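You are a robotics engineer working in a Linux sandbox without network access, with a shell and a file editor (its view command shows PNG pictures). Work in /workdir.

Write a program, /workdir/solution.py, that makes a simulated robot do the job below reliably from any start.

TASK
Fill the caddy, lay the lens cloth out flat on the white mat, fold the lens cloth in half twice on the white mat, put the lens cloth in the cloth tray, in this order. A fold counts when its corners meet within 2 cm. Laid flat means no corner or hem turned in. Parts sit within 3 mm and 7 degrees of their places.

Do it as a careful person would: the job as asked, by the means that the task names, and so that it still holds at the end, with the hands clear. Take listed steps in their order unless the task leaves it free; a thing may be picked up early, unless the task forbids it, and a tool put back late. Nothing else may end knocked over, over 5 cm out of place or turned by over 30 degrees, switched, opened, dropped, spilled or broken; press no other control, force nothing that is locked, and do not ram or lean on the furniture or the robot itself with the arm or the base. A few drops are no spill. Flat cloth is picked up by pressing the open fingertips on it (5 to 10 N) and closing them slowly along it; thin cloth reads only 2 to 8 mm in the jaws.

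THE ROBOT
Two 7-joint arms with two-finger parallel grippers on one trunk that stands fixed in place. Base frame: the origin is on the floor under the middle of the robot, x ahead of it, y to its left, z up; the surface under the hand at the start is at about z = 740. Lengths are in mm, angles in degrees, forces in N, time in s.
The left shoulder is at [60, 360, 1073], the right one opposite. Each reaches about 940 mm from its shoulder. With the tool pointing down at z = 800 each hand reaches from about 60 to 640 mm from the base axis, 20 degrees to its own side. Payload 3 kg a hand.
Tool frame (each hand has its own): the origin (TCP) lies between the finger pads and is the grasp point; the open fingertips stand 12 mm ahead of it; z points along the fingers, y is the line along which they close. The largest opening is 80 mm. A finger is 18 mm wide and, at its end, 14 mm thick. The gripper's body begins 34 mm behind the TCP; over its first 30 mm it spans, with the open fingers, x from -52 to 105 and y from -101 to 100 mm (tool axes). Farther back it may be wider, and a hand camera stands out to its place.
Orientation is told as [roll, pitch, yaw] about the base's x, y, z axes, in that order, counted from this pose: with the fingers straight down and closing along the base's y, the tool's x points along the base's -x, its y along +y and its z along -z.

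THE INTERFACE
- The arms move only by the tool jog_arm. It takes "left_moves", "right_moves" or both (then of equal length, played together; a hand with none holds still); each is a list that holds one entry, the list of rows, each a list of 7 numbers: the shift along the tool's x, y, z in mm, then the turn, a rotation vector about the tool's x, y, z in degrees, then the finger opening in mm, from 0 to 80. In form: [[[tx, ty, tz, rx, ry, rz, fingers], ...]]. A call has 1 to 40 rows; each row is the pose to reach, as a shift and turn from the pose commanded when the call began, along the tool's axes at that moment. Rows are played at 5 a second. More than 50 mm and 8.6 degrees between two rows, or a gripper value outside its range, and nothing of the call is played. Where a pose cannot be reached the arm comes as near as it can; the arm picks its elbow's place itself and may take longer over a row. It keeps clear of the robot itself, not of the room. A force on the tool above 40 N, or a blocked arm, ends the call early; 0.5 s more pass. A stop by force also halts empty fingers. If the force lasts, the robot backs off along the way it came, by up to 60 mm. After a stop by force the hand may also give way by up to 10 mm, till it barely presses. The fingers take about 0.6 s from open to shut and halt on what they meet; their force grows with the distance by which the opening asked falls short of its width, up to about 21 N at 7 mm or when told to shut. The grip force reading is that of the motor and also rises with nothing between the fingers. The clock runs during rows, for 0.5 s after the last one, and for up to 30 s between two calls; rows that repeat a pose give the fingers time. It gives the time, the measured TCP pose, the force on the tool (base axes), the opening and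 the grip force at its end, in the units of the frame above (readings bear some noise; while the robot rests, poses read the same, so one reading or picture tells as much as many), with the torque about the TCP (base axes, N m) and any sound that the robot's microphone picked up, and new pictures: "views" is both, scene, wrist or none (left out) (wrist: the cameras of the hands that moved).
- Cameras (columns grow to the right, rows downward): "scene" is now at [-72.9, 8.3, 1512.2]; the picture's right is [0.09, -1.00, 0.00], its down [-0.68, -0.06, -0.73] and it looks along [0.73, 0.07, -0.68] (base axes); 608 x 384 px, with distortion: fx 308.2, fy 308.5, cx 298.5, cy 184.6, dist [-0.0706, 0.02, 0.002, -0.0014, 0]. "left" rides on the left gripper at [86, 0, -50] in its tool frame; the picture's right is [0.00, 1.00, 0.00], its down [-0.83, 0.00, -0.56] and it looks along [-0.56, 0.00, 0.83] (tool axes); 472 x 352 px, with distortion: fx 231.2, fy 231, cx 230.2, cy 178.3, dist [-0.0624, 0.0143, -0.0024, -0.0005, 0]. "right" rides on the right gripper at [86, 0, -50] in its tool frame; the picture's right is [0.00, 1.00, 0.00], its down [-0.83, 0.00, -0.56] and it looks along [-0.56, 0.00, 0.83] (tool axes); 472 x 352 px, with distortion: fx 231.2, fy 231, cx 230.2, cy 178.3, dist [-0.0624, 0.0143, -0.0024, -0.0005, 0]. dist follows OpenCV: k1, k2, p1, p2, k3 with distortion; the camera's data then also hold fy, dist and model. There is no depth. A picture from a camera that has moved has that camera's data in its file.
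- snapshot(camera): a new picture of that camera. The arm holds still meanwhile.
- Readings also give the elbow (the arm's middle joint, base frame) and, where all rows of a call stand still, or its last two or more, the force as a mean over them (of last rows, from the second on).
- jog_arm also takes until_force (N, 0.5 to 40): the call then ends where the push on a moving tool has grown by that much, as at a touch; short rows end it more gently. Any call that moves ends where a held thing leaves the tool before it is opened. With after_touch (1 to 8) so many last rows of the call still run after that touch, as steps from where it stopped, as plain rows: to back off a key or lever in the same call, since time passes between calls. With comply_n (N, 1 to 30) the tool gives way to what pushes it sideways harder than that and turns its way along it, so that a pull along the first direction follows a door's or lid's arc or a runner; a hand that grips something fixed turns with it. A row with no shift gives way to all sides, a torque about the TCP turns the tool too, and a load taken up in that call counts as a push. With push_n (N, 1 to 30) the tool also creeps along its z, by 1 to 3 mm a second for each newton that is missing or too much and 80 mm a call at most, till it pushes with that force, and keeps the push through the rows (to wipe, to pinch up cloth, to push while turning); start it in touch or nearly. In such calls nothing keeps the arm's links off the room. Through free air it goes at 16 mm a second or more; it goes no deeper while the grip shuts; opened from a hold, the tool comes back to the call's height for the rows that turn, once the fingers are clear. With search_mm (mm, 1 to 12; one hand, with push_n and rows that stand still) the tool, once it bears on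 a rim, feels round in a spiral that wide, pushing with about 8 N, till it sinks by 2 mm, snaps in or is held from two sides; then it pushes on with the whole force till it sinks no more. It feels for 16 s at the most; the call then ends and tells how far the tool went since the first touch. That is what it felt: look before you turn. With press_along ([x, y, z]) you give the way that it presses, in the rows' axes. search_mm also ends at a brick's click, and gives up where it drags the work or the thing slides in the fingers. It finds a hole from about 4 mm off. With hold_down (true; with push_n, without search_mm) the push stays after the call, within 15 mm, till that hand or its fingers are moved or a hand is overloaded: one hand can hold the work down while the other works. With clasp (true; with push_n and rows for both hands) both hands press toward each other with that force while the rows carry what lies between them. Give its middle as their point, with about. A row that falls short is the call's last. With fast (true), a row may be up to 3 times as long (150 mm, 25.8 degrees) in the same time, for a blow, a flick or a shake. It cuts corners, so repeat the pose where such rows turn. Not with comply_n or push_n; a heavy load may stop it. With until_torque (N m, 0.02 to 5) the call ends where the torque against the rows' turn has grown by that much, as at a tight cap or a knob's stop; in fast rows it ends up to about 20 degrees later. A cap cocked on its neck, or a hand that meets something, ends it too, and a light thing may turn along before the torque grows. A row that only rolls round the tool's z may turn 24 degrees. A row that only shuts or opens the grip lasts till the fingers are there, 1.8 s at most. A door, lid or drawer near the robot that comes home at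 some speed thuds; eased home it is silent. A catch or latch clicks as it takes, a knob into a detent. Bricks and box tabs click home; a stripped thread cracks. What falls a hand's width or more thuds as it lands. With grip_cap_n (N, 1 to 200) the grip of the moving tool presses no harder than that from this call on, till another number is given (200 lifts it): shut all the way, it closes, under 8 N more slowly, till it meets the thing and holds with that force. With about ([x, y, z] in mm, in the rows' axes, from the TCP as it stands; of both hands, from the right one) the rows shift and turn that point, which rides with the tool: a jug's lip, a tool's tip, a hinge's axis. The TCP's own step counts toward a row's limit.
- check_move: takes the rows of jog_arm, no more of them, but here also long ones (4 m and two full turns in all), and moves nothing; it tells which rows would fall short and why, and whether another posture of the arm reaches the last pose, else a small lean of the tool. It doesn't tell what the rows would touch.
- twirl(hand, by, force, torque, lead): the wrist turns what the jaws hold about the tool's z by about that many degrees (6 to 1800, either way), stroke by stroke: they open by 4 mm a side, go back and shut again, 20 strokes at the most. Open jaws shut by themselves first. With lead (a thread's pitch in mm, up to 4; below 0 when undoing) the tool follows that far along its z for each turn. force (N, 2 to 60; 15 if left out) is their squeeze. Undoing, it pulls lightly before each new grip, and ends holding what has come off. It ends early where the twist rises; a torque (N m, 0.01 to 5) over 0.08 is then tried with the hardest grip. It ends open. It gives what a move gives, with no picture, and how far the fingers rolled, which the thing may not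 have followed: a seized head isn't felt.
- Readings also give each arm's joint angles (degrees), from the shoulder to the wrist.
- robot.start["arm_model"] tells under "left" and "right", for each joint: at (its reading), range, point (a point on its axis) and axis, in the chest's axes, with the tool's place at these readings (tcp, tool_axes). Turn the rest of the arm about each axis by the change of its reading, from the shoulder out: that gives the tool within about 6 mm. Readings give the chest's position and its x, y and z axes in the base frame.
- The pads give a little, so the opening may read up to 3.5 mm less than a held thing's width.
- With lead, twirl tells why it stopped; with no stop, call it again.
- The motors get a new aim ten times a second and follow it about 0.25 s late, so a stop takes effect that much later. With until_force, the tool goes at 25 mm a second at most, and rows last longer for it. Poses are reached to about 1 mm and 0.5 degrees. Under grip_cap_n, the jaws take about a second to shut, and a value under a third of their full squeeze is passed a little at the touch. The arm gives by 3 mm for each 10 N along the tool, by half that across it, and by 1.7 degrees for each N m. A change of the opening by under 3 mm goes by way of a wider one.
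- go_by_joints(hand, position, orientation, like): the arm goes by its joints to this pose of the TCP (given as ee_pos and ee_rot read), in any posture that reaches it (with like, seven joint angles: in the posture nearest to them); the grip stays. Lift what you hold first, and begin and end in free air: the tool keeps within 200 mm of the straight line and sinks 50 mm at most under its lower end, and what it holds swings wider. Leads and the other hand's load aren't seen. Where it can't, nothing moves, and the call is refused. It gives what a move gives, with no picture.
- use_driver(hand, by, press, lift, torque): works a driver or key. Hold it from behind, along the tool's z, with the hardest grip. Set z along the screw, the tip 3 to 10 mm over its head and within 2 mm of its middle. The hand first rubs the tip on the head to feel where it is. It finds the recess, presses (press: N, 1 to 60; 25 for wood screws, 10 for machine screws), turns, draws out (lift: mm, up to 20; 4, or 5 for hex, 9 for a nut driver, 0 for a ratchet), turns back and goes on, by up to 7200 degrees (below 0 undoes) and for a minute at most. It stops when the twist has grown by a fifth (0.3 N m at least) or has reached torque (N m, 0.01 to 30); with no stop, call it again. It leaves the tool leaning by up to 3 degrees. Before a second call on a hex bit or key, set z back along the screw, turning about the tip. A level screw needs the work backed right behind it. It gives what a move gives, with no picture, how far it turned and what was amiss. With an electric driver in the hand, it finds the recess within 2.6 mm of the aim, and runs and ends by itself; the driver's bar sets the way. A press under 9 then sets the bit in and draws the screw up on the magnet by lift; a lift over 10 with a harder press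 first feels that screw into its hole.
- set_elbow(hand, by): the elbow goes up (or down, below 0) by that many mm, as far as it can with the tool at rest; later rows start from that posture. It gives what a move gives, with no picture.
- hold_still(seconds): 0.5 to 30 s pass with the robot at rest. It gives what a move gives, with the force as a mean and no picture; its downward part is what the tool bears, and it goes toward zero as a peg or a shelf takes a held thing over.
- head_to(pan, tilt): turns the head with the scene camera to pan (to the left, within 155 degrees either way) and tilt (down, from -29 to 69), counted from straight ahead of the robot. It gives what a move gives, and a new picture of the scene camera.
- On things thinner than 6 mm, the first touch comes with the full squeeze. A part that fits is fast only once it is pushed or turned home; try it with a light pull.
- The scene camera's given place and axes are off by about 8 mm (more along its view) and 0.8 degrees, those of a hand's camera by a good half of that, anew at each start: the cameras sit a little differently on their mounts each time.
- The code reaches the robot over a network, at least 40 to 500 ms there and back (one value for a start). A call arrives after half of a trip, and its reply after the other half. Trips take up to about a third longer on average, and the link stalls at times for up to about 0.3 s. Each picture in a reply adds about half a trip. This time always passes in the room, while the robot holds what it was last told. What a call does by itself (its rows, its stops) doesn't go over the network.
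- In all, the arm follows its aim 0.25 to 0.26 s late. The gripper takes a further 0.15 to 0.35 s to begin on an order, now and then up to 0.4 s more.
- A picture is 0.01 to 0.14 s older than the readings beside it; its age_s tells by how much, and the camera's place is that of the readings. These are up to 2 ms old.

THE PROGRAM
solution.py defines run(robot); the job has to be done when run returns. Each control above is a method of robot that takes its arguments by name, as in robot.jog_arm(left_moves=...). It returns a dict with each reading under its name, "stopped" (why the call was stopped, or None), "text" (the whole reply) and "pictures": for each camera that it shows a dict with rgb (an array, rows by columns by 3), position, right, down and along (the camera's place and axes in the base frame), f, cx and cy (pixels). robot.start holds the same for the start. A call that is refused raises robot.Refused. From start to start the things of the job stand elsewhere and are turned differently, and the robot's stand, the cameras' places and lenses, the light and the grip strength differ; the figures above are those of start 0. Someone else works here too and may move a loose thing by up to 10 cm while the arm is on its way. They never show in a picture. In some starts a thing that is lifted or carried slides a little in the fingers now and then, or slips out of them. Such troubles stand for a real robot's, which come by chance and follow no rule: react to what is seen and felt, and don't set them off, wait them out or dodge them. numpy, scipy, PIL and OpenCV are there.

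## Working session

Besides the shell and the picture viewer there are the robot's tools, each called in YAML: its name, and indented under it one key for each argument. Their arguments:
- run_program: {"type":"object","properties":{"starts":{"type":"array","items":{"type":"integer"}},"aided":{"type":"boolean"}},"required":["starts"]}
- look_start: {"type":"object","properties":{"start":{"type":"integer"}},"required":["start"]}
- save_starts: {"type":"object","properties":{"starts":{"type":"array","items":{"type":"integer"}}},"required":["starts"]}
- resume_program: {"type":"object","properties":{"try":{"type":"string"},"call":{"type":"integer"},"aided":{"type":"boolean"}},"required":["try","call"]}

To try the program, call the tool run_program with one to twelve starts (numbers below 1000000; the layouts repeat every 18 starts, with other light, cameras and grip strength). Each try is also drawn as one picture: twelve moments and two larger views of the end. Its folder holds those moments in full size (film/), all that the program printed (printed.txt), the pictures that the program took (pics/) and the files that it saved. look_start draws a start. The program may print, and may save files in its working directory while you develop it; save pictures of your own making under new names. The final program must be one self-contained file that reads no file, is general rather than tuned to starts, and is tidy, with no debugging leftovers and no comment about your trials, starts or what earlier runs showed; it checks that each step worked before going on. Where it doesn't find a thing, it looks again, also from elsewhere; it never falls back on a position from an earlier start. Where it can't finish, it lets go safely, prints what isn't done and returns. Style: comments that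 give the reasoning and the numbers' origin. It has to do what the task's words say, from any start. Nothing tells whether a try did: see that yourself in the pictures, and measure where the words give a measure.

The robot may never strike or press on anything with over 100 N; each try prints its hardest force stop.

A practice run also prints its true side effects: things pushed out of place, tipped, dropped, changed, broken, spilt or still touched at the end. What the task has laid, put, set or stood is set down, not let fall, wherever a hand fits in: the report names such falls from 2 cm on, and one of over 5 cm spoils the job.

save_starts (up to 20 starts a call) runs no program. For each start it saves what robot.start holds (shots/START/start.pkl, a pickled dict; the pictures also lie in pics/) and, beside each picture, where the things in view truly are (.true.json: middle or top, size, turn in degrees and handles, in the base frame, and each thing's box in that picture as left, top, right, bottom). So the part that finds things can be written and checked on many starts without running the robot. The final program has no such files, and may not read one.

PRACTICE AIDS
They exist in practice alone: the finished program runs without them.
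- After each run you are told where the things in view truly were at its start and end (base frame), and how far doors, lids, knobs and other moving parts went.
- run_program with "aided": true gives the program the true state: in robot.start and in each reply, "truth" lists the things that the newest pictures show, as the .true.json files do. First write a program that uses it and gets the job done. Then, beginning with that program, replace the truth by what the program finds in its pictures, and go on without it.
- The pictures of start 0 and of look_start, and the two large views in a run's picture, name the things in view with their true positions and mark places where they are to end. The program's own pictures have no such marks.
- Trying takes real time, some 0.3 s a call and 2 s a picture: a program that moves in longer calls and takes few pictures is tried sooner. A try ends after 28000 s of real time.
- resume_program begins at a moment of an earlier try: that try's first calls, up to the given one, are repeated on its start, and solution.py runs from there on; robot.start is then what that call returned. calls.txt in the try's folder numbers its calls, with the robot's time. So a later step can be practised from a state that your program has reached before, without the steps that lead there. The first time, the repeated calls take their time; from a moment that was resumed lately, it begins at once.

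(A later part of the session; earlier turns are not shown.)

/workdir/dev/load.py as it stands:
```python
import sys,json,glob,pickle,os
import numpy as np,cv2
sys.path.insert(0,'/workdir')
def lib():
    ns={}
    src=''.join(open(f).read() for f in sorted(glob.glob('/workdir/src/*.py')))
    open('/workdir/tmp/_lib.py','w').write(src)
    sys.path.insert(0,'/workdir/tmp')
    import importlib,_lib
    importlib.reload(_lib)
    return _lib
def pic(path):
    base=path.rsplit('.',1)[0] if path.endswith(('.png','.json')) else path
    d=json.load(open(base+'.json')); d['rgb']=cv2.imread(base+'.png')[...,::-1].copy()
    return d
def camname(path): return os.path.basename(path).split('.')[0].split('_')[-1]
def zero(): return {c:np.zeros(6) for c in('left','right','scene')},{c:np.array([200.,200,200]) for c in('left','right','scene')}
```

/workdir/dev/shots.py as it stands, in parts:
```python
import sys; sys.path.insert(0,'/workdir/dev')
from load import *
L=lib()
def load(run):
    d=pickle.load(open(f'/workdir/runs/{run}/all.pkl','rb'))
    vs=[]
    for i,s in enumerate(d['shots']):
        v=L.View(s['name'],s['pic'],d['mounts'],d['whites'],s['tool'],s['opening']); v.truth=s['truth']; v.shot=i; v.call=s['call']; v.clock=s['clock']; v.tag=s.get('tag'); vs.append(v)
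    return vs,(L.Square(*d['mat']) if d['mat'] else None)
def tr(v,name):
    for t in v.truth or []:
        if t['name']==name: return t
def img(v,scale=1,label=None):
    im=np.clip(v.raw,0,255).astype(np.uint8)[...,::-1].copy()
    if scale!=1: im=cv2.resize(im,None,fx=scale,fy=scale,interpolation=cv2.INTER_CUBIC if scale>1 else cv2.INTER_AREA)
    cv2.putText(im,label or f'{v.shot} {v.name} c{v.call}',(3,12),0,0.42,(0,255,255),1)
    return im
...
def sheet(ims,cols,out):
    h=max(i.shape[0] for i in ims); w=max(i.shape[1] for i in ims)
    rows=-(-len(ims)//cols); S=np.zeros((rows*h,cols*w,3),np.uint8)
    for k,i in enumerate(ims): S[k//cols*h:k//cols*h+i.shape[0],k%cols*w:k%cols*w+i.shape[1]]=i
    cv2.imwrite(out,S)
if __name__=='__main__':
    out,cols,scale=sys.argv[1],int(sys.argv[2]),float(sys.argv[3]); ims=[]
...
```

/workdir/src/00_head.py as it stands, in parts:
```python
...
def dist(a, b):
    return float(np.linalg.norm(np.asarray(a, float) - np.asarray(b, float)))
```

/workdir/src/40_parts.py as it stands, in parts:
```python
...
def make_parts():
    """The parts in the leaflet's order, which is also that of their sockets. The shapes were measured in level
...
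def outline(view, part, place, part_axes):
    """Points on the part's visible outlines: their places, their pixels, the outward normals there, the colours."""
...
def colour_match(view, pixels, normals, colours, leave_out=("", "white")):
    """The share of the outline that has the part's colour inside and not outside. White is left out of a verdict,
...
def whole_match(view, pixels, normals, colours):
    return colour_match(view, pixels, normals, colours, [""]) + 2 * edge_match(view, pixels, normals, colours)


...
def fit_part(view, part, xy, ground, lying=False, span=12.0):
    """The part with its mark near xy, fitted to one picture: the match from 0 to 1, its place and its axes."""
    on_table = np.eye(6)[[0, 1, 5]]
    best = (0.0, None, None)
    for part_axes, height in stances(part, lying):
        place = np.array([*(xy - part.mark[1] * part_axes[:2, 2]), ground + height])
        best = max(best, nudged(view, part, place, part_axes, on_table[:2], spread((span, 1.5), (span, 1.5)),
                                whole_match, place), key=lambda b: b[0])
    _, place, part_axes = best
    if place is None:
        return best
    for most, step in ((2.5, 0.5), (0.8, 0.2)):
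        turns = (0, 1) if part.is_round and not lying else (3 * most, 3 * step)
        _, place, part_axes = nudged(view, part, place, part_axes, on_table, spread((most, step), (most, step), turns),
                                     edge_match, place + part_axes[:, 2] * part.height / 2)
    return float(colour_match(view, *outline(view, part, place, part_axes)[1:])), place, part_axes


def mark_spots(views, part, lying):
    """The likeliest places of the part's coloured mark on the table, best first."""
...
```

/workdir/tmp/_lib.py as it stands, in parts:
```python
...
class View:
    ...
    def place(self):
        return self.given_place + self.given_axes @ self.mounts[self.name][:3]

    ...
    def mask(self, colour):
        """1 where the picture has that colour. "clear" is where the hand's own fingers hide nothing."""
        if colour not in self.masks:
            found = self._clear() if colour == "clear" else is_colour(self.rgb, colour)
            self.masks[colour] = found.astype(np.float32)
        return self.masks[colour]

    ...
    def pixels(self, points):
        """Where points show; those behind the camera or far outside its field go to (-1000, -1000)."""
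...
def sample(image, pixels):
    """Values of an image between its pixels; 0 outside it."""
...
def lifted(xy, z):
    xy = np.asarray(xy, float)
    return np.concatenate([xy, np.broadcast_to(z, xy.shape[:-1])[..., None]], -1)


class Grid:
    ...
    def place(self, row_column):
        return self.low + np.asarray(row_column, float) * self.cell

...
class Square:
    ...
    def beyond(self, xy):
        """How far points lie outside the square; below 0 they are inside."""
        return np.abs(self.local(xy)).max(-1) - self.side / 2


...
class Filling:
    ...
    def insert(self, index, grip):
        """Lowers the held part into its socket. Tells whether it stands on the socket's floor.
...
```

run_program:
  starts: [1,2,4,7,8,28,29,30,32,33]
  aided: true

```text
start 1: the program ran to its end; ended at 302 s after 168 calls; force stops 0; side effects: none; picture: runs/020_start1/film.png
truly, at the start (base frame, mm): air blower middle [585.0, 291.0, 794.0], turned -29.0 degrees; fluid bottle middle [756.0, 276.0, 782.0], turned 165.0 degrees; swab tube middle [618.0, 166.0, 780.0], turned 29.0 degrees; dust brush middle [587.0, 12.0, 773.0], turned -112.0 degrees; tissue pack middle [678.0, 201.0, 770.0], turned -48.0 degrees; lens cloth middle [607.0, -513.0, 756.0], its own corners [[699.0, -506.0, 741.0], [651.0, -594.0, 741.0], [576.0, -590.0, 741.0], [525.0, -395.0, 738.0]], 33% lying open; white mat top [740.0, -200.0, 742.0], turned -90.0 degrees; clean tray top [943.0, -471.0, 744.0], turned -73.0 degrees; caddy middle [810.0, 115.0, 752.0], turned -90.0 degrees
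truly, at the end (base frame, mm): air blower middle [810.0, 206.0, 802.0], turned -30.0 degrees; fluid bottle middle [809.0, 152.0, 790.0], turned -62.0 degrees; swab tube middle [808.0, 105.0, 788.0], turned 29.0 degrees; dust brush middle [806.0, 63.0, 781.0], turned -111.0 degrees; tissue pack middle [635.0, 243.0, 762.0], turned -136.0 degrees; lens cloth middle [607.0, -513.0, 756.0], its own corners [[699.0, -506.0, 741.0], [651.0, -594.0, 741.0], [576.0, -590.0, 741.0], [525.0, -395.0, 738.0]], 33% lying open; white mat top [740.0, -200.0, 742.0], turned -90.0 degrees; clean tray top [943.0, -471.0, 744.0], turned -73.0 degrees; caddy middle [808.0, 115.0, 752.0], turned -92.0 degrees
insert 2 True 2
SLID tissue pack [-0.2, 0.3, -0.0] 89 moved (28.22, 0.88)
SLID tissue pack [0.0, 0.5, -0.5] 89 moved (28.54, 1.10)
SLID tissue pack [-0.2, -0.0, -0.3] 90 moved (27.79, 0.92)
insert 4 False 3
SLID tissue pack [0.3, 0.5, 0.5] 90 moved (7.77, 0.77)
SLID tissue pack [0.3, 0.8, 0.4] 90 moved (3.36, 0.97)
SLID tissue pack [1.1, 0.0, 0.1] 90 moved (6.25, 1.16)
insert 4 False 3
TROUBLE the tissue pack is not in the caddy
402

start 2: the program ran to its end; ended at 169 s after 94 calls; force stops 0; side effects: none; picture: runs/020_start2/film.png
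truly, at the start (base frame, mm): air blower middle [714.0, 406.0, 794.0], turned 121.0 degrees; fluid bottle middle [716.0, 522.0, 782.0], turned -25.0 degrees; swab tube middle [568.0, 359.0, 780.0], turned -107.0 degrees; dust brush middle [699.0, 295.0, 773.0], turned 11.0 degrees; tissue pack middle [689.0, 217.0, 772.0], turned 107.0 degrees; lens cloth middle [609.0, -196.0, 764.0], its own corners [[689.0, -186.0, 741.0], [662.0, -259.0, 741.0], [588.0, -286.0, 749.0], [614.0, -101.0, 741.0]], 22% lying open; white mat top [740.0, 100.0, 742.0], turned -90.0 degrees; clean tray top [918.0, -220.0, 744.0], turned -67.0 degrees; caddy middle [810.0, 415.0, 752.0], turned -90.0 degrees
truly, at the end (base frame, mm): air blower middle [808.0, 507.0, 802.0], turned 121.0 degrees; fluid bottle middle [809.0, 452.0, 790.0], turned 41.0 degrees; swab tube middle [808.0, 405.0, 788.0], turned -107.0 degrees; dust brush middle [808.0, 363.0, 781.0], turned 12.0 degrees; tissue pack middle [808.0, 320.0, 778.0], turned -180.0 degrees; lens cloth middle [609.0, -196.0, 764.0], its own corners [[689.0, -186.0, 741.0], [662.0, -259.0, 741.0], [588.0, -286.0, 749.0], [614.0, -101.0, 741.0]], 22% lying open; white mat top [740.0, 100.0, 742.0], turned -90.0 degrees; clean tray top [918.0, -220.0, 744.0], turned -67.0 degrees; caddy middle [808.0, 415.0, 752.0], turned -90.0 degrees
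filled
214

start 4: the program ran to its end; ended at 171 s after 81 calls; force stops 0; side effects: none; picture: runs/020_start4/film.png
truly, at the start (base frame, mm): air blower middle [726.0, 606.0, 794.0], turned 10.0 degrees; fluid bottle middle [673.0, 489.0, 782.0], turned 8.0 degrees; swab tube middle [738.0, 482.0, 780.0], turned -142.0 degrees; dust brush middle [682.0, 441.0, 773.0], turned -136.0 degrees; tissue pack middle [636.0, 619.0, 770.0], turned -57.0 degrees; lens cloth middle [563.0, -119.0, 739.0], its own corners [[664.0, -95.0, 741.0], [641.0, -195.0, 741.0], [516.0, -175.0, 660.0], [532.0, -23.0, 674.0]], 26% lying open; white mat top [740.0, 200.0, 742.0], turned -90.0 degrees; clean tray top [899.0, -131.0, 744.0], turned -110.0 degrees
truly, at the end (base frame, mm): air blower middle [808.0, 605.0, 802.0], turned 9.0 degrees; fluid bottle middle [808.0, 552.0, 790.0], turned 67.0 degrees; swab tube middle [809.0, 504.0, 788.0], turned -143.0 degrees; dust brush middle [808.0, 461.0, 781.0], turned -134.0 degrees; tissue pack middle [808.0, 419.0, 778.0], turned 0.0 degrees; lens cloth middle [563.0, -119.0, 739.0], its own corners [[664.0, -95.0, 741.0], [641.0, -195.0, 741.0], [516.0, -175.0, 660.0], [532.0, -23.0, 674.0]], 26% lying open; white mat top [740.0, 200.0, 742.0], turned -90.0 degrees; clean tray top [899.0, -131.0, 744.0], turned -110.0 degrees; caddy middle [808.0, 514.0, 752.0], turned -90.0 degrees
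filled
222

start 7: the program ran to its end; ended at 145 s after 81 calls; force stops 0; side effects: none; picture: runs/020_start7/film.png
truly, at the start (base frame, mm): air blower middle [581.0, 415.0, 794.0], turned -4.0 degrees; fluid bottle middle [667.0, 441.0, 782.0], turned 36.0 degrees; swab tube middle [772.0, 247.0, 782.0], turned 84.0 degrees; dust brush middle [671.0, 552.0, 773.0], turned -68.0 degrees; tissue pack middle [634.0, 610.0, 770.0], turned -86.0 degrees; lens cloth middle [599.0, -154.0, 755.0], its own corners [[704.0, -166.0, 741.0], [636.0, -226.0, 741.0], [554.0, -212.0, 741.0], [534.0, -21.0, 741.0]], 37% lying open; white mat top [740.0, 200.0, 742.0], turned -90.0 degrees; clean tray top [863.0, -103.0, 744.0], turned -81.0 degrees; cloth tray middle [863.0, -103.0, 750.0], turned -81.0 degrees
truly, at the end (base frame, mm): air blower middle [809.0, 606.0, 802.0], turned -4.0 degrees; fluid bottle middle [809.0, 552.0, 790.0], turned 36.0 degrees; swab tube middle [809.0, 505.0, 788.0], turned 84.0 degrees; dust brush middle [808.0, 462.0, 781.0], turned -84.0 degrees; tissue pack middle [808.0, 420.0, 778.0], turned 1.0 degrees; lens cloth middle [599.0, -154.0, 755.0], its own corners [[704.0, -166.0, 741.0], [636.0, -226.0, 741.0], [554.0, -212.0, 741.0], [534.0, -21.0, 741.0]], 37% lying open; white mat top [740.0, 200.0, 742.0], turned -90.0 degrees; clean tray top [863.0, -103.0, 744.0], turned -81.0 degrees; caddy middle [808.0, 514.0, 752.0], turned -90.0 degrees; leaflet middle [1044.0, 262.0, 873.0], turned -87.0 degrees
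filled
196

start 8: the program ran to its end; ended at 134 s after 81 calls; force stops 0; side effects: none; picture: runs/020_start8/film.png
truly, at the start (base frame, mm): air blower middle [601.0, 465.0, 794.0], turned 105.0 degrees; fluid bottle middle [686.0, 206.0, 784.0], turned 173.0 degrees; swab tube middle [743.0, 206.0, 782.0], turned -7.0 degrees; dust brush middle [746.0, 309.0, 773.0], turned -22.0 degrees; tissue pack middle [614.0, 349.0, 770.0], turned -118.0 degrees; lens cloth middle [613.0, -206.0, 763.0], its own corners [[687.0, -214.0, 741.0], [629.0, -279.0, 741.0], [556.0, -291.0, 764.0], [655.0, -108.0, 741.0]], 24% lying open; white mat top [740.0, 100.0, 742.0], turned -90.0 degrees; clean tray top [931.0, -208.0, 744.0], turned -86.0 degrees
truly, at the end (base frame, mm): air blower middle [807.0, 507.0, 802.0], turned 104.0 degrees; fluid bottle middle [808.0, 453.0, 790.0], turned -143.0 degrees; swab tube middle [807.0, 406.0, 788.0], turned -7.0 degrees; dust brush middle [807.0, 363.0, 781.0], turned -22.0 degrees; tissue pack middle [806.0, 321.0, 778.0], turned -180.0 degrees; lens cloth middle [613.0, -206.0, 763.0], its own corners [[687.0, -214.0, 741.0], [629.0, -279.0, 741.0], [556.0, -291.0, 764.0], [655.0, -108.0, 741.0]], 24% lying open; white mat top [740.0, 100.0, 742.0], turned -90.0 degrees; clean tray top [931.0, -208.0, 744.0], turned -86.0 degrees; caddy middle [807.0, 415.0, 752.0], turned -90.0 degrees; leaflet middle [1045.0, 179.0, 873.0], turned -72.0 degrees
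filled
186

start 28: the program ran to its end; ended at 153 s after 90 calls; force stops 0; side effects: none; picture: runs/020_start28/film.png
truly, at the start (base frame, mm): air blower middle [677.0, 337.0, 794.0], turned 39.0 degrees; fluid bottle middle [718.0, 195.0, 784.0], turned 62.0 degrees; swab tube middle [607.0, 350.0, 780.0], turned -153.0 degrees; dust brush middle [572.0, 298.0, 773.0], turned -77.0 degrees; tissue pack middle [614.0, 490.0, 770.0], turned 123.0 degrees; lens cloth middle [613.0, -196.0, 759.0], its own corners [[692.0, -184.0, 741.0], [680.0, -259.0, 755.0], [554.0, -280.0, 741.0], [623.0, -133.0, 743.0]], 25% lying open; white mat top [740.0, 100.0, 742.0], turned -90.0 degrees; clean tray top [924.0, -215.0, 744.0], turned -79.0 degrees; caddy middle [810.0, 415.0, 752.0], turned -90.0 degrees
truly, at the end (base frame, mm): air blower middle [806.0, 504.0, 802.0], turned 38.0 degrees; fluid bottle middle [806.0, 451.0, 790.0], turned 77.0 degrees; swab tube middle [806.0, 404.0, 788.0], turned -153.0 degrees; dust brush middle [806.0, 361.0, 781.0], turned -77.0 degrees; tissue pack middle [805.0, 318.0, 778.0], turned -179.0 degrees; lens cloth middle [613.0, -196.0, 759.0], its own corners [[692.0, -184.0, 741.0], [680.0, -259.0, 755.0], [554.0, -280.0, 741.0], [623.0, -133.0, 743.0]], 25% lying open; white mat top [740.0, 100.0, 742.0], turned -90.0 degrees; clean tray top [924.0, -215.0, 744.0], turned -79.0 degrees; caddy middle [806.0, 413.0, 752.0], turned -90.0 degrees
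insert 1 True 3
filled
205

start 29: the program ran to its end; ended at 154 s after 83 calls; force stops 0; side effects: none; picture: runs/020_start29/film.png
truly, at the start (base frame, mm): air blower middle [642.0, 416.0, 794.0], turned 53.0 degrees; fluid bottle middle [591.0, 342.0, 782.0], turned 121.0 degrees; swab tube middle [702.0, 335.0, 780.0], turned 30.0 degrees; dust brush middle [684.0, 212.0, 775.0], turned 6.0 degrees; tissue pack middle [630.0, 522.0, 770.0], turned -159.0 degrees; lens cloth middle [574.0, -183.0, 750.0], its own corners [[676.0, -210.0, 741.0], [626.0, -267.0, 745.0], [528.0, -226.0, 691.0], [565.0, -137.0, 743.0]], 32% lying open; white mat top [740.0, 100.0, 742.0], turned -90.0 degrees; clean tray top [909.0, -223.0, 744.0], turned -103.0 degrees; caddy middle [810.0, 415.0, 752.0], turned -90.0 degrees
truly, at the end (base frame, mm): air blower middle [809.0, 507.0, 802.0], turned 51.0 degrees; fluid bottle middle [808.0, 452.0, 790.0], turned 120.0 degrees; swab tube middle [808.0, 405.0, 788.0], turned 29.0 degrees; dust brush middle [807.0, 363.0, 781.0], turned 5.0 degrees; tissue pack middle [806.0, 320.0, 778.0], turned -180.0 degrees; lens cloth middle [574.0, -183.0, 750.0], its own corners [[676.0, -210.0, 741.0], [626.0, -267.0, 745.0], [528.0, -226.0, 691.0], [565.0, -137.0, 743.0]], 32% lying open; white mat top [740.0, 100.0, 742.0], turned -90.0 degrees; clean tray top [909.0, -223.0, 744.0], turned -103.0 degrees; caddy middle [807.0, 415.0, 752.0], turned -91.0 degrees; leaflet middle [1065.0, 283.0, 873.0], turned -81.0 degrees
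filled
197

start 30: the program ran to its end; ended at 151 s after 81 calls; force stops 0; side effects: none; picture: runs/020_start30/film.png
truly, at the start (base frame, mm): air blower middle [698.0, 240.0, 796.0], turned 89.0 degrees; fluid bottle middle [718.0, 556.0, 782.0], turned 122.0 degrees; swab tube middle [598.0, 321.0, 780.0], turned -161.0 degrees; dust brush middle [661.0, 500.0, 773.0], turned 132.0 degrees; tissue pack middle [638.0, 395.0, 770.0], turned 136.0 degrees; lens cloth middle [592.0, -195.0, 758.0], its own corners [[662.0, -225.0, 741.0], [593.0, -281.0, 752.0], [543.0, -256.0, 741.0], [636.0, -142.0, 741.0]], 22% lying open; white mat top [740.0, 100.0, 742.0], turned -90.0 degrees; clean tray top [893.0, -227.0, 744.0], turned -73.0 degrees
truly, at the end (base frame, mm): air blower middle [810.0, 508.0, 802.0], turned 89.0 degrees; fluid bottle middle [809.0, 453.0, 790.0], turned -118.0 degrees; swab tube middle [809.0, 406.0, 788.0], turned -161.0 degrees; dust brush middle [808.0, 363.0, 781.0], turned 132.0 degrees; tissue pack middle [807.0, 321.0, 778.0], turned -180.0 degrees; lens cloth middle [592.0, -195.0, 758.0], its own corners [[662.0, -225.0, 741.0], [593.0, -281.0, 752.0], [543.0, -256.0, 741.0], [636.0, -142.0, 741.0]], 22% lying open; white mat top [740.0, 100.0, 742.0], turned -90.0 degrees; clean tray top [893.0, -227.0, 744.0], turned -73.0 degrees; caddy middle [809.0, 415.0, 752.0], turned -90.0 degrees; leaflet middle [1088.0, 248.0, 873.0], turned -89.0 degrees
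filled
201

start 32: the program ran to its end; ended at 178 s after 85 calls; force stops 0; side effects: none; picture: runs/020_start32/film.png
truly, at the start (base frame, mm): air blower middle [608.0, 350.0, 796.0], turned -59.0 degrees; fluid bottle middle [608.0, 483.0, 782.0], turned -17.0 degrees; swab tube middle [623.0, 623.0, 780.0], turned 135.0 degrees; dust brush middle [702.0, 423.0, 773.0], turned -38.0 degrees; tissue pack middle [728.0, 514.0, 770.0], turned 2.0 degrees; lens cloth middle [612.0, -78.0, 759.0], its own corners [[701.0, -104.0, 741.0], [644.0, -161.0, 741.0], [555.0, -154.0, 741.0], [650.0, -49.0, 771.0]], 26% lying open; white mat top [740.0, 200.0, 742.0], turned -90.0 degrees; clean tray top [925.0, -114.0, 744.0], turned -64.0 degrees
truly, at the end (base frame, mm): air blower middle [809.0, 607.0, 802.0], turned -60.0 degrees; fluid bottle middle [809.0, 552.0, 790.0], turned -2.0 degrees; swab tube middle [810.0, 506.0, 788.0], turned 136.0 degrees; dust brush middle [809.0, 463.0, 781.0], turned -38.0 degrees; tissue pack middle [808.0, 420.0, 778.0], turned 0.0 degrees; lens cloth middle [612.0, -78.0, 759.0], its own corners [[701.0, -104.0, 741.0], [644.0, -161.0, 741.0], [555.0, -154.0, 741.0], [650.0, -49.0, 771.0]], 26% lying open; white mat top [740.0, 200.0, 742.0], turned -90.0 degrees; clean tray top [925.0, -114.0, 744.0], turned -64.0 degrees; caddy middle [809.0, 515.0, 752.0], turned -90.0 degrees; leaflet middle [1053.0, 260.0, 873.0], turned -93.0 degrees
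filled
218

start 33: the program ran to its end; ended at 155 s after 84 calls; force stops 0; side effects: none; picture: runs/020_start33/film.png
truly, at the start (base frame, mm): air blower middle [630.0, 455.0, 794.0], turned 77.0 degrees; fluid bottle middle [603.0, 318.0, 782.0], turned -36.0 degrees; swab tube middle [547.0, 317.0, 780.0], turned -40.0 degrees; dust brush middle [731.0, 546.0, 773.0], turned 77.0 degrees; tissue pack middle [639.0, 193.0, 772.0], turned 1.0 degrees; lens cloth middle [619.0, -207.0, 765.0], its own corners [[698.0, -192.0, 741.0], [678.0, -273.0, 752.0], [564.0, -265.0, 741.0], [623.0, -115.0, 741.0]], 22% lying open; white mat top [740.0, 100.0, 742.0], turned -90.0 degrees; clean tray top [854.0, -208.0, 744.0], turned -87.0 degrees; caddy middle [810.0, 415.0, 752.0], turned -90.0 degrees; cloth tray middle [854.0, -208.0, 750.0], turned -87.0 degrees
truly, at the end (base frame, mm): air blower middle [809.0, 507.0, 802.0], turned 77.0 degrees; fluid bottle middle [811.0, 453.0, 790.0], turned -155.0 degrees; swab tube middle [810.0, 406.0, 788.0], turned -39.0 degrees; dust brush middle [811.0, 364.0, 781.0], turned 137.0 degrees; tissue pack middle [810.0, 321.0, 778.0], turned 1.0 degrees; lens cloth middle [619.0, -207.0, 765.0], its own corners [[698.0, -192.0, 741.0], [678.0, -273.0, 752.0], [564.0, -265.0, 741.0], [623.0, -115.0, 741.0]], 22% lying open; white mat top [740.0, 100.0, 742.0], turned -90.0 degrees; clean tray top [854.0, -208.0, 744.0], turned -87.0 degrees; caddy middle [810.0, 415.0, 752.0], turned -90.0 degrees
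filled
208
```

```bash
cd /workdir; grep -h "MOVED\|!!\|sound" runs/020_*/log.txt | cut -c1-160; grep "plan\|carry\|insert\|seek" runs/020_start1/log.txt | sed 's/  */ /g; s/, /,/g' | cut -c1-170 | sed -n 6,26p; for s in 28 29 8; do grep -h " insert" runs/020_start$s/log.txt | sed 's/, /,/g' | cut -c1-200; done
```

```text
[64s c34] !! jog_arm stopped: stopped in row 14 (left hand): the held thing left the tool; the commanded pose is now the measured one
[159s c89] !! jog_arm stopped: stopped in row 10 (left hand): the held thing left the tool; the commanded pose is now the measured one
   MOVED shot 35 tissue pack [678. 202. 770.] -> [639. 244. 762.] tilt 90
[61s c32] !! jog_arm stopped: stopped in row 12 (left hand): the held thing left the tool; the commanded pose is now the measured one
   MOVED shot 15 fluid bottle [716. 523. 782.] -> [731. 510. 782.] tilt 0
   MOVED shot 18 caddy [809. 415. 752.] -> [807. 413. 752.] tilt 0
[22s c12] plan(0) -> ([585.1,292.8,828.0,0.0,0.0,0.0],[809.5,207.4,836.0,0.0,0.0,0.0],28)
[29s c14] plan(0) -> ([585.1,292.0,828.0,0.0,0.0,0.0],[809.5,207.4,836.0,0.0,0.0,0.0],28)
[34s c18] carry_height(air blower,[585.1,292.0,828.0,0.0,0.0,0.0],[809.5,207.4,836.0,0.0,0.0,0.0]) -> 817.60
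 insert 0 True ((0.18,[809.2,116.2],[0.0,1.0],0.50))
[49s c25] plan(1) -> ([756.3,278.0,794.0,-45.0,14.1,-14.1],[809.1,154.2,802.0,75.0,5.2,19.3],50)
[53s c27] plan(1) -> ([756.3,276.6,794.0,-45.0,14.1,-14.1],[809.1,154.2,802.0,75.0,5.2,19.3],50)
[60s c33] carry_height(fluid bottle,[755.8,277.6,794.0,-45.0,14.1,-14.1],[809.1,154.2,802.0,75.0,5.2,19.3]) -> 868.00
[67s c37] seek(fluid bottle,(left)) -> True
[67s c37] plan(1) -> ([757.2,264.2,794.0,-45.0,14.1,-14.1],[809.1,154.2,802.0,75.0,5.2,19.3],50)
[71s c39] plan(1) -> ([757.8,263.8,794.0,-45.0,14.1,-14.1],[809.1,154.2,802.0,75.0,5.2,19.3],50)
[76s c43] carry_height(fluid bottle,[757.8,263.8,794.0,-45.0,14.1,-14.1],[809.1,154.2,802.0,75.0,5.2,19.3]) -> 868.00
 insert 1 True ((0.17,[809.6,114.7],[-1.0,0.3],0.11))
[93s c50] plan(2) -> ([617.4,166.9,808.0,60.0,0.0,0.0],[809.6,105.7,816.0,60.0,0.0,0.0],43)
[96s c52] plan(2) -> ([617.0,166.3,808.0,60.0,0.0,0.0],[809.6,105.7,816.0,60.0,0.0,0.0],43)
[104s c58] carry_height(swab tube,[617.3,166.6,808.0,60.0,0.0,0.0],[809.6,105.7,816.0,60.0,0.0,0.0]) -> 781.60
 insert 2 True ((0.18,[810.2,115.1],[-0.9,0.5],14.10),(0.18,[810.6,115.1],[-0.9,0.5],0.10))
[126s c69] plan(3) -> ([586.5,12.6,794.0,45.0,7.1,7.1],[809.9,63.1,802.0,45.0,7.1,7.1],35)
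[129s c71] plan(3) -> ([586.5,13.0,794.0,45.0,7.1,7.1],[809.9,63.1,802.0,45.0,7.1,7.1],35)
[133s c75] carry_height(dust brush,[586.5,13.0,794.0,45.0,7.1,7.1],[809.9,63.1,802.0,45.0,7.1,7.1]) -> 781.60
 insert 3 True ((0.17,[807.6,115.5],[-0.7,-0.7],-0.20))
[147s c82] plan(4) -> ([677.3,203.8,792.0,-48.9,13.1,-15.1],[806.3,20.5,800.0,-0.8,20.0,-0.3],36)
  insert 0 True ((0.17,[809.2,415.4],[0.0,1.0],0.50))
  insert 1 True ((0.16,[809.4,414.5],[-1.0,-0.0],14.20),(0.16,[808.8,414.3],[-1.0,-0.0],13.60),(0.16,[808.2,414.1],[-1.0,-0.0],0.10))
  insert 2 True ((0.18,[806.5,413.0],[-0.9,0.5],0.11))
  insert 3 True ((0.15,[805.4,413.8],[-0.9,-0.5],-0.40))
  insert 4 True ((0.11,[805.0,414.2],[-0.7,-0.7],0.20))
  insert 0 True ((0.18,[809.7,415.6],[-0.0,-1.0],-0.10))
  insert 1 True ((0.17,[809.5,415.0],[-1.0,0.3],0.40))
  insert 2 True ((0.18,[808.6,414.8],[-0.9,0.5],0.10))
  insert 3 True ((0.15,[808.0,415.6],[-0.9,-0.5],0.10))
  insert 4 True ((0.13,[807.3,415.6],[-0.7,-0.7],0.00))
  insert 0 True ((0.19,[809.4,415.3],[-0.0,-1.0],0.10))
  insert 1 True ((0.17,[809.0,414.3],[-1.0,0.0],-0.20))
  insert 2 True ((0.18,[807.5,414.5],[-0.9,0.5],0.00))
  insert 3 True ((0.18,[807.1,414.3],[-1.0,0.3],0.10))
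  insert 4 True ((0.15,[805.6,416.0],[-0.7,-0.7],0.00))
```

```bash
cd /workdir; python3 - <<'E'
s=open('src/40_parts.py').read()
s=s.replace("    return float(colour_match(view, *outline(view, part, place, part_axes)[1:])), place, part_axes","    return float(whole_match(view, *outline(view, part, place, part_axes)[1:])), place, part_axes")
s=s.replace("the match from 0 to 1, its place","the match, its place")
open('src/40_parts.py','w').write(s)
E
cat > dev/t_lie.py <<'E'
import sys,re,time; sys.path.insert(0,'/workdir/dev')
from shots import *
P={p.name:p for p in L.make_parts()}
def cands(part,views,mat):
    close=[v for v in views if v.tool is not None]; out=[]
    for lying in (False,True):
        for spot in L.mark_spots(views,part,lying)[:4]:
            seeing=[v for v in close if L.sample(v.mask('clear'),v.pixels(L.lifted([spot],770)))[0]>0.5]
            for v in sorted(seeing,key=lambda v:L.dist(v.place[:2],spot))[:2]:
                m,pl,ax=L.fit_part(v,part,spot,742 if mat.beyond(spot)<0 else 740,lying,18)
                if pl is not None: out.append((m,lying,pl+ax[:,2]*part.height/2,ax,float(L.colour_match(v,*L.outline(v,part,pl,ax)[1:]))))
    return out
def rep(run,ids,names):
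    vs,mat=load(run); views=[vs[i] for i in ids]; line=[]
    for n in names:
        t=next((tr(v,n) for v in views if tr(v,n)),None)
        if not t: line.append(n[:5]+' -'); continue
        c=cands(P[n],views,mat); ok=lambda k:L.dist(k[2],t['centre'])<6 and k[1]==(t['tilt']>45)
        g=max([k for k in c if ok(k)],key=lambda k:k[0],default=None); b=max([k for k in c if not ok(k)],key=lambda k:k[0],default=None)
        line.append(f"{n[:5]} "+(f"{g[0]:.2f}/{g[4]:.1f}" if g else 'none')+' v '+(f"{b[0]:.2f}/{b[4]:.1f}{'L' if b[1] else 'U'}{'n' if L.dist(b[2],t['centre'])<45 else 'F'}" if b else 'none'))
    print(run,ids if len(ids)<3 else 'first',' | '.join(line))
if __name__=='__main__':
    t0=time.time()
    for s in (2,7,8,28,32,33): rep(f'020_start{s}',range(6),P)
    print(time.time()-t0)
    for i in (35,36,37,38): rep('020_start1',[i],['tissue pack'])
    for i in (24,25,26,27,28,29): rep('018_start8',[i],['swab tube'])
E
python3 dev/t_lie.py; python3 dev/shots.py tmp/a.png 4 0.8 020_start1:34-37 018_start8:24-27
```

```text
020_start2 first air b 2.37/0.9 v 1.60/0.7Ln | fluid 2.16/1.0 v 1.70/0.7LF | swab  2.27/0.4 v 1.60/0.7LF | dust  1.73/0.6 v 1.18/0.4Ln | tissu 2.29/0.9 v 2.26/0.8LF
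020_start7 first air b 1.82/0.9 v 1.06/0.5Ln | fluid 2.35/1.0 v 1.48/0.9LF | swab  1.46/0.9 v 1.26/0.7Ln | dust  1.62/0.6 v 1.35/0.5Un | tissu 2.47/0.9 v 2.40/0.9LF
020_start8 first air b 2.44/1.0 v 1.50/0.6Ln | fluid 1.46/1.0 v 1.18/0.5LF | swab  2.17/0.8 v 1.44/0.4Ln | dust  1.87/0.7 v 1.47/0.5Ln | tissu 2.00/1.0 v 1.61/0.7Ln
020_start28 first air b 1.88/0.9 v 1.19/0.5Ln | fluid 1.28/1.0 v 1.18/0.4LF | swab  2.13/0.8 v 0.86/0.0LF | dust  1.65/0.8 v 0.94/0.2Ln | tissu 1.74/0.8 v 1.39/0.6Ln
020_start32 first air b 2.33/0.9 v 1.38/0.5Ln | fluid 2.34/1.0 v 1.30/0.5LF | swab  2.42/1.0 v 1.67/0.9Ln | dust  1.79/0.7 v 1.13/0.4Ln | tissu 2.18/1.0 v 1.65/0.7Ln
020_start33 first air b 2.23/0.9 v 1.50/0.6Ln | fluid 2.18/1.0 v 1.29/0.0LF | swab  2.40/0.0 v 1.24/0.7Ln | dust  2.27/0.9 v 1.78/0.6Ln | tissu 2.19/0.9 v 1.35/0.5Ln
44.79243063926697
020_start1 [35] tissu none v 1.42/0.5LF
020_start1 [36] tissu none v 0.57/0.2UF
020_start1 [37] tissu none v 1.04/0.5LF
020_start1 [38] tissu none v 1.40/0.4LF
018_start8 [24] swab  none v 1.21/1.0Ln
018_start8 [25] swab  1.61/0.5 v 0.94/0.5Un
018_start8 [26] swab  2.06/1.0 v 1.00/0.4UF
018_start8 [27] swab  1.68/0.7 v 1.06/0.5Ln
018_start8 [28] swab  1.65/0.5 v 1.21/0.2Ln
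018_start8 [29] swab  1.72/0.8 v 1.13/0.7Ln
```

View /workdir/tmp/a.png

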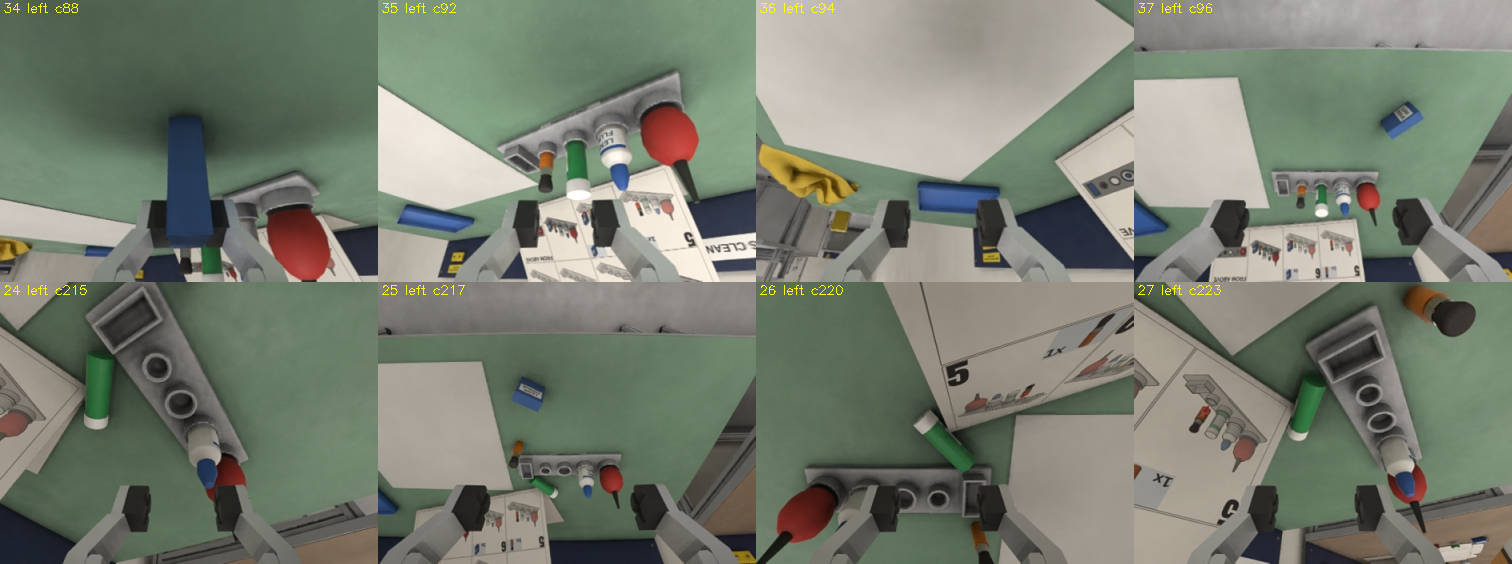

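```bash
cd /workdir; python3 - <<'E'
import json,glob
f=sorted(glob.glob('shots/2/pics/*scene*.true.json'))[0]; d=json.load(open(f))
for t in (d if isinstance(d,list) else d.get('things',d)): print({k:v for k,v in t.items() if k not in('box','own_corners')} if isinstance(t,dict) else t)
import sys; sys.path.insert(0,'dev')
from shots import *
vs,_=load('020_start1'); a=cv2.resize(img(vs[37])[70:150,290:390],None,fx=5,fy=5,interpolation=cv2.INTER_CUBIC)
b=cv2.resize(cv2.rotate(img(vs[35])[150:352,200:472],cv2.ROTATE_180),None,fx=2.5,fy=2.5,interpolation=cv2.INTER_CUBIC)
vs,_=load('020_start8'); c=cv2.resize(cv2.rotate(img(vs[-1])[110:260,110:360],cv2.ROTATE_180),None,fx=2.6,fy=2.6,interpolation=cv2.INTER_CUBIC)
sheet([a,b,c],3,'tmp/a.png')
E
```

```text
{'name': 'air blower', 'centre': [714.0, 406.0, 794.0], 'size': [49.0, 49.0, 108.0], 'yaw': 121.0, 'tilt': 0, 'foot_top_z': [740.0, 848.0]}
{'name': 'fluid bottle', 'centre': [716.0, 522.0, 782.0], 'size': [32.0, 32.0, 84.0], 'yaw': -25.0, 'tilt': 0, 'foot_top_z': [740.0, 824.0]}
{'name': 'swab tube', 'centre': [568.0, 359.0, 780.0], 'size': [26.0, 26.0, 80.0], 'yaw': -107.0, 'tilt': 0, 'foot_top_z': [740.0, 820.0]}
{'name': 'dust brush', 'centre': [699.0, 295.0, 773.0], 'size': [18.0, 18.0, 66.0], 'yaw': 11.0, 'tilt': 0, 'foot_top_z': [740.0, 806.0]}
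{'name': 'tissue pack', 'centre': [689.0, 217.0, 772.0], 'size': [44.0, 18.0, 60.0], 'yaw': 107.0, 'tilt': 0, 'foot_top_z': [742.0, 802.0]}
{'name': 'lens cloth', 'centre': [609.0, -196.0, 764.0], 'corners': [[614.0, -101.0, 741.0], [550.0, -113.0, 751.0], [588.0, -286.0, 749.0], [662.0, -259.0, 741.0]], 'top_z': 812.0, 'lies_open': 0.22}
{'name': 'white mat', 'top': [740.0, 100.0, 742.0], 'size': [340.0, 340.0], 'yaw': -90.0}
{'name': 'clean tray', 'top': [918.0, -220.0, 744.0], 'size': [184.0, 184.0], 'yaw': -67.0}
{'name': 'caddy', 'centre': [810.0, 415.0, 752.0], 'size': [240.0, 68.0, 24.0], 'yaw': -90.0, 'tilt': 0, 'foot_top_z': [740.0, 764.0]}
```

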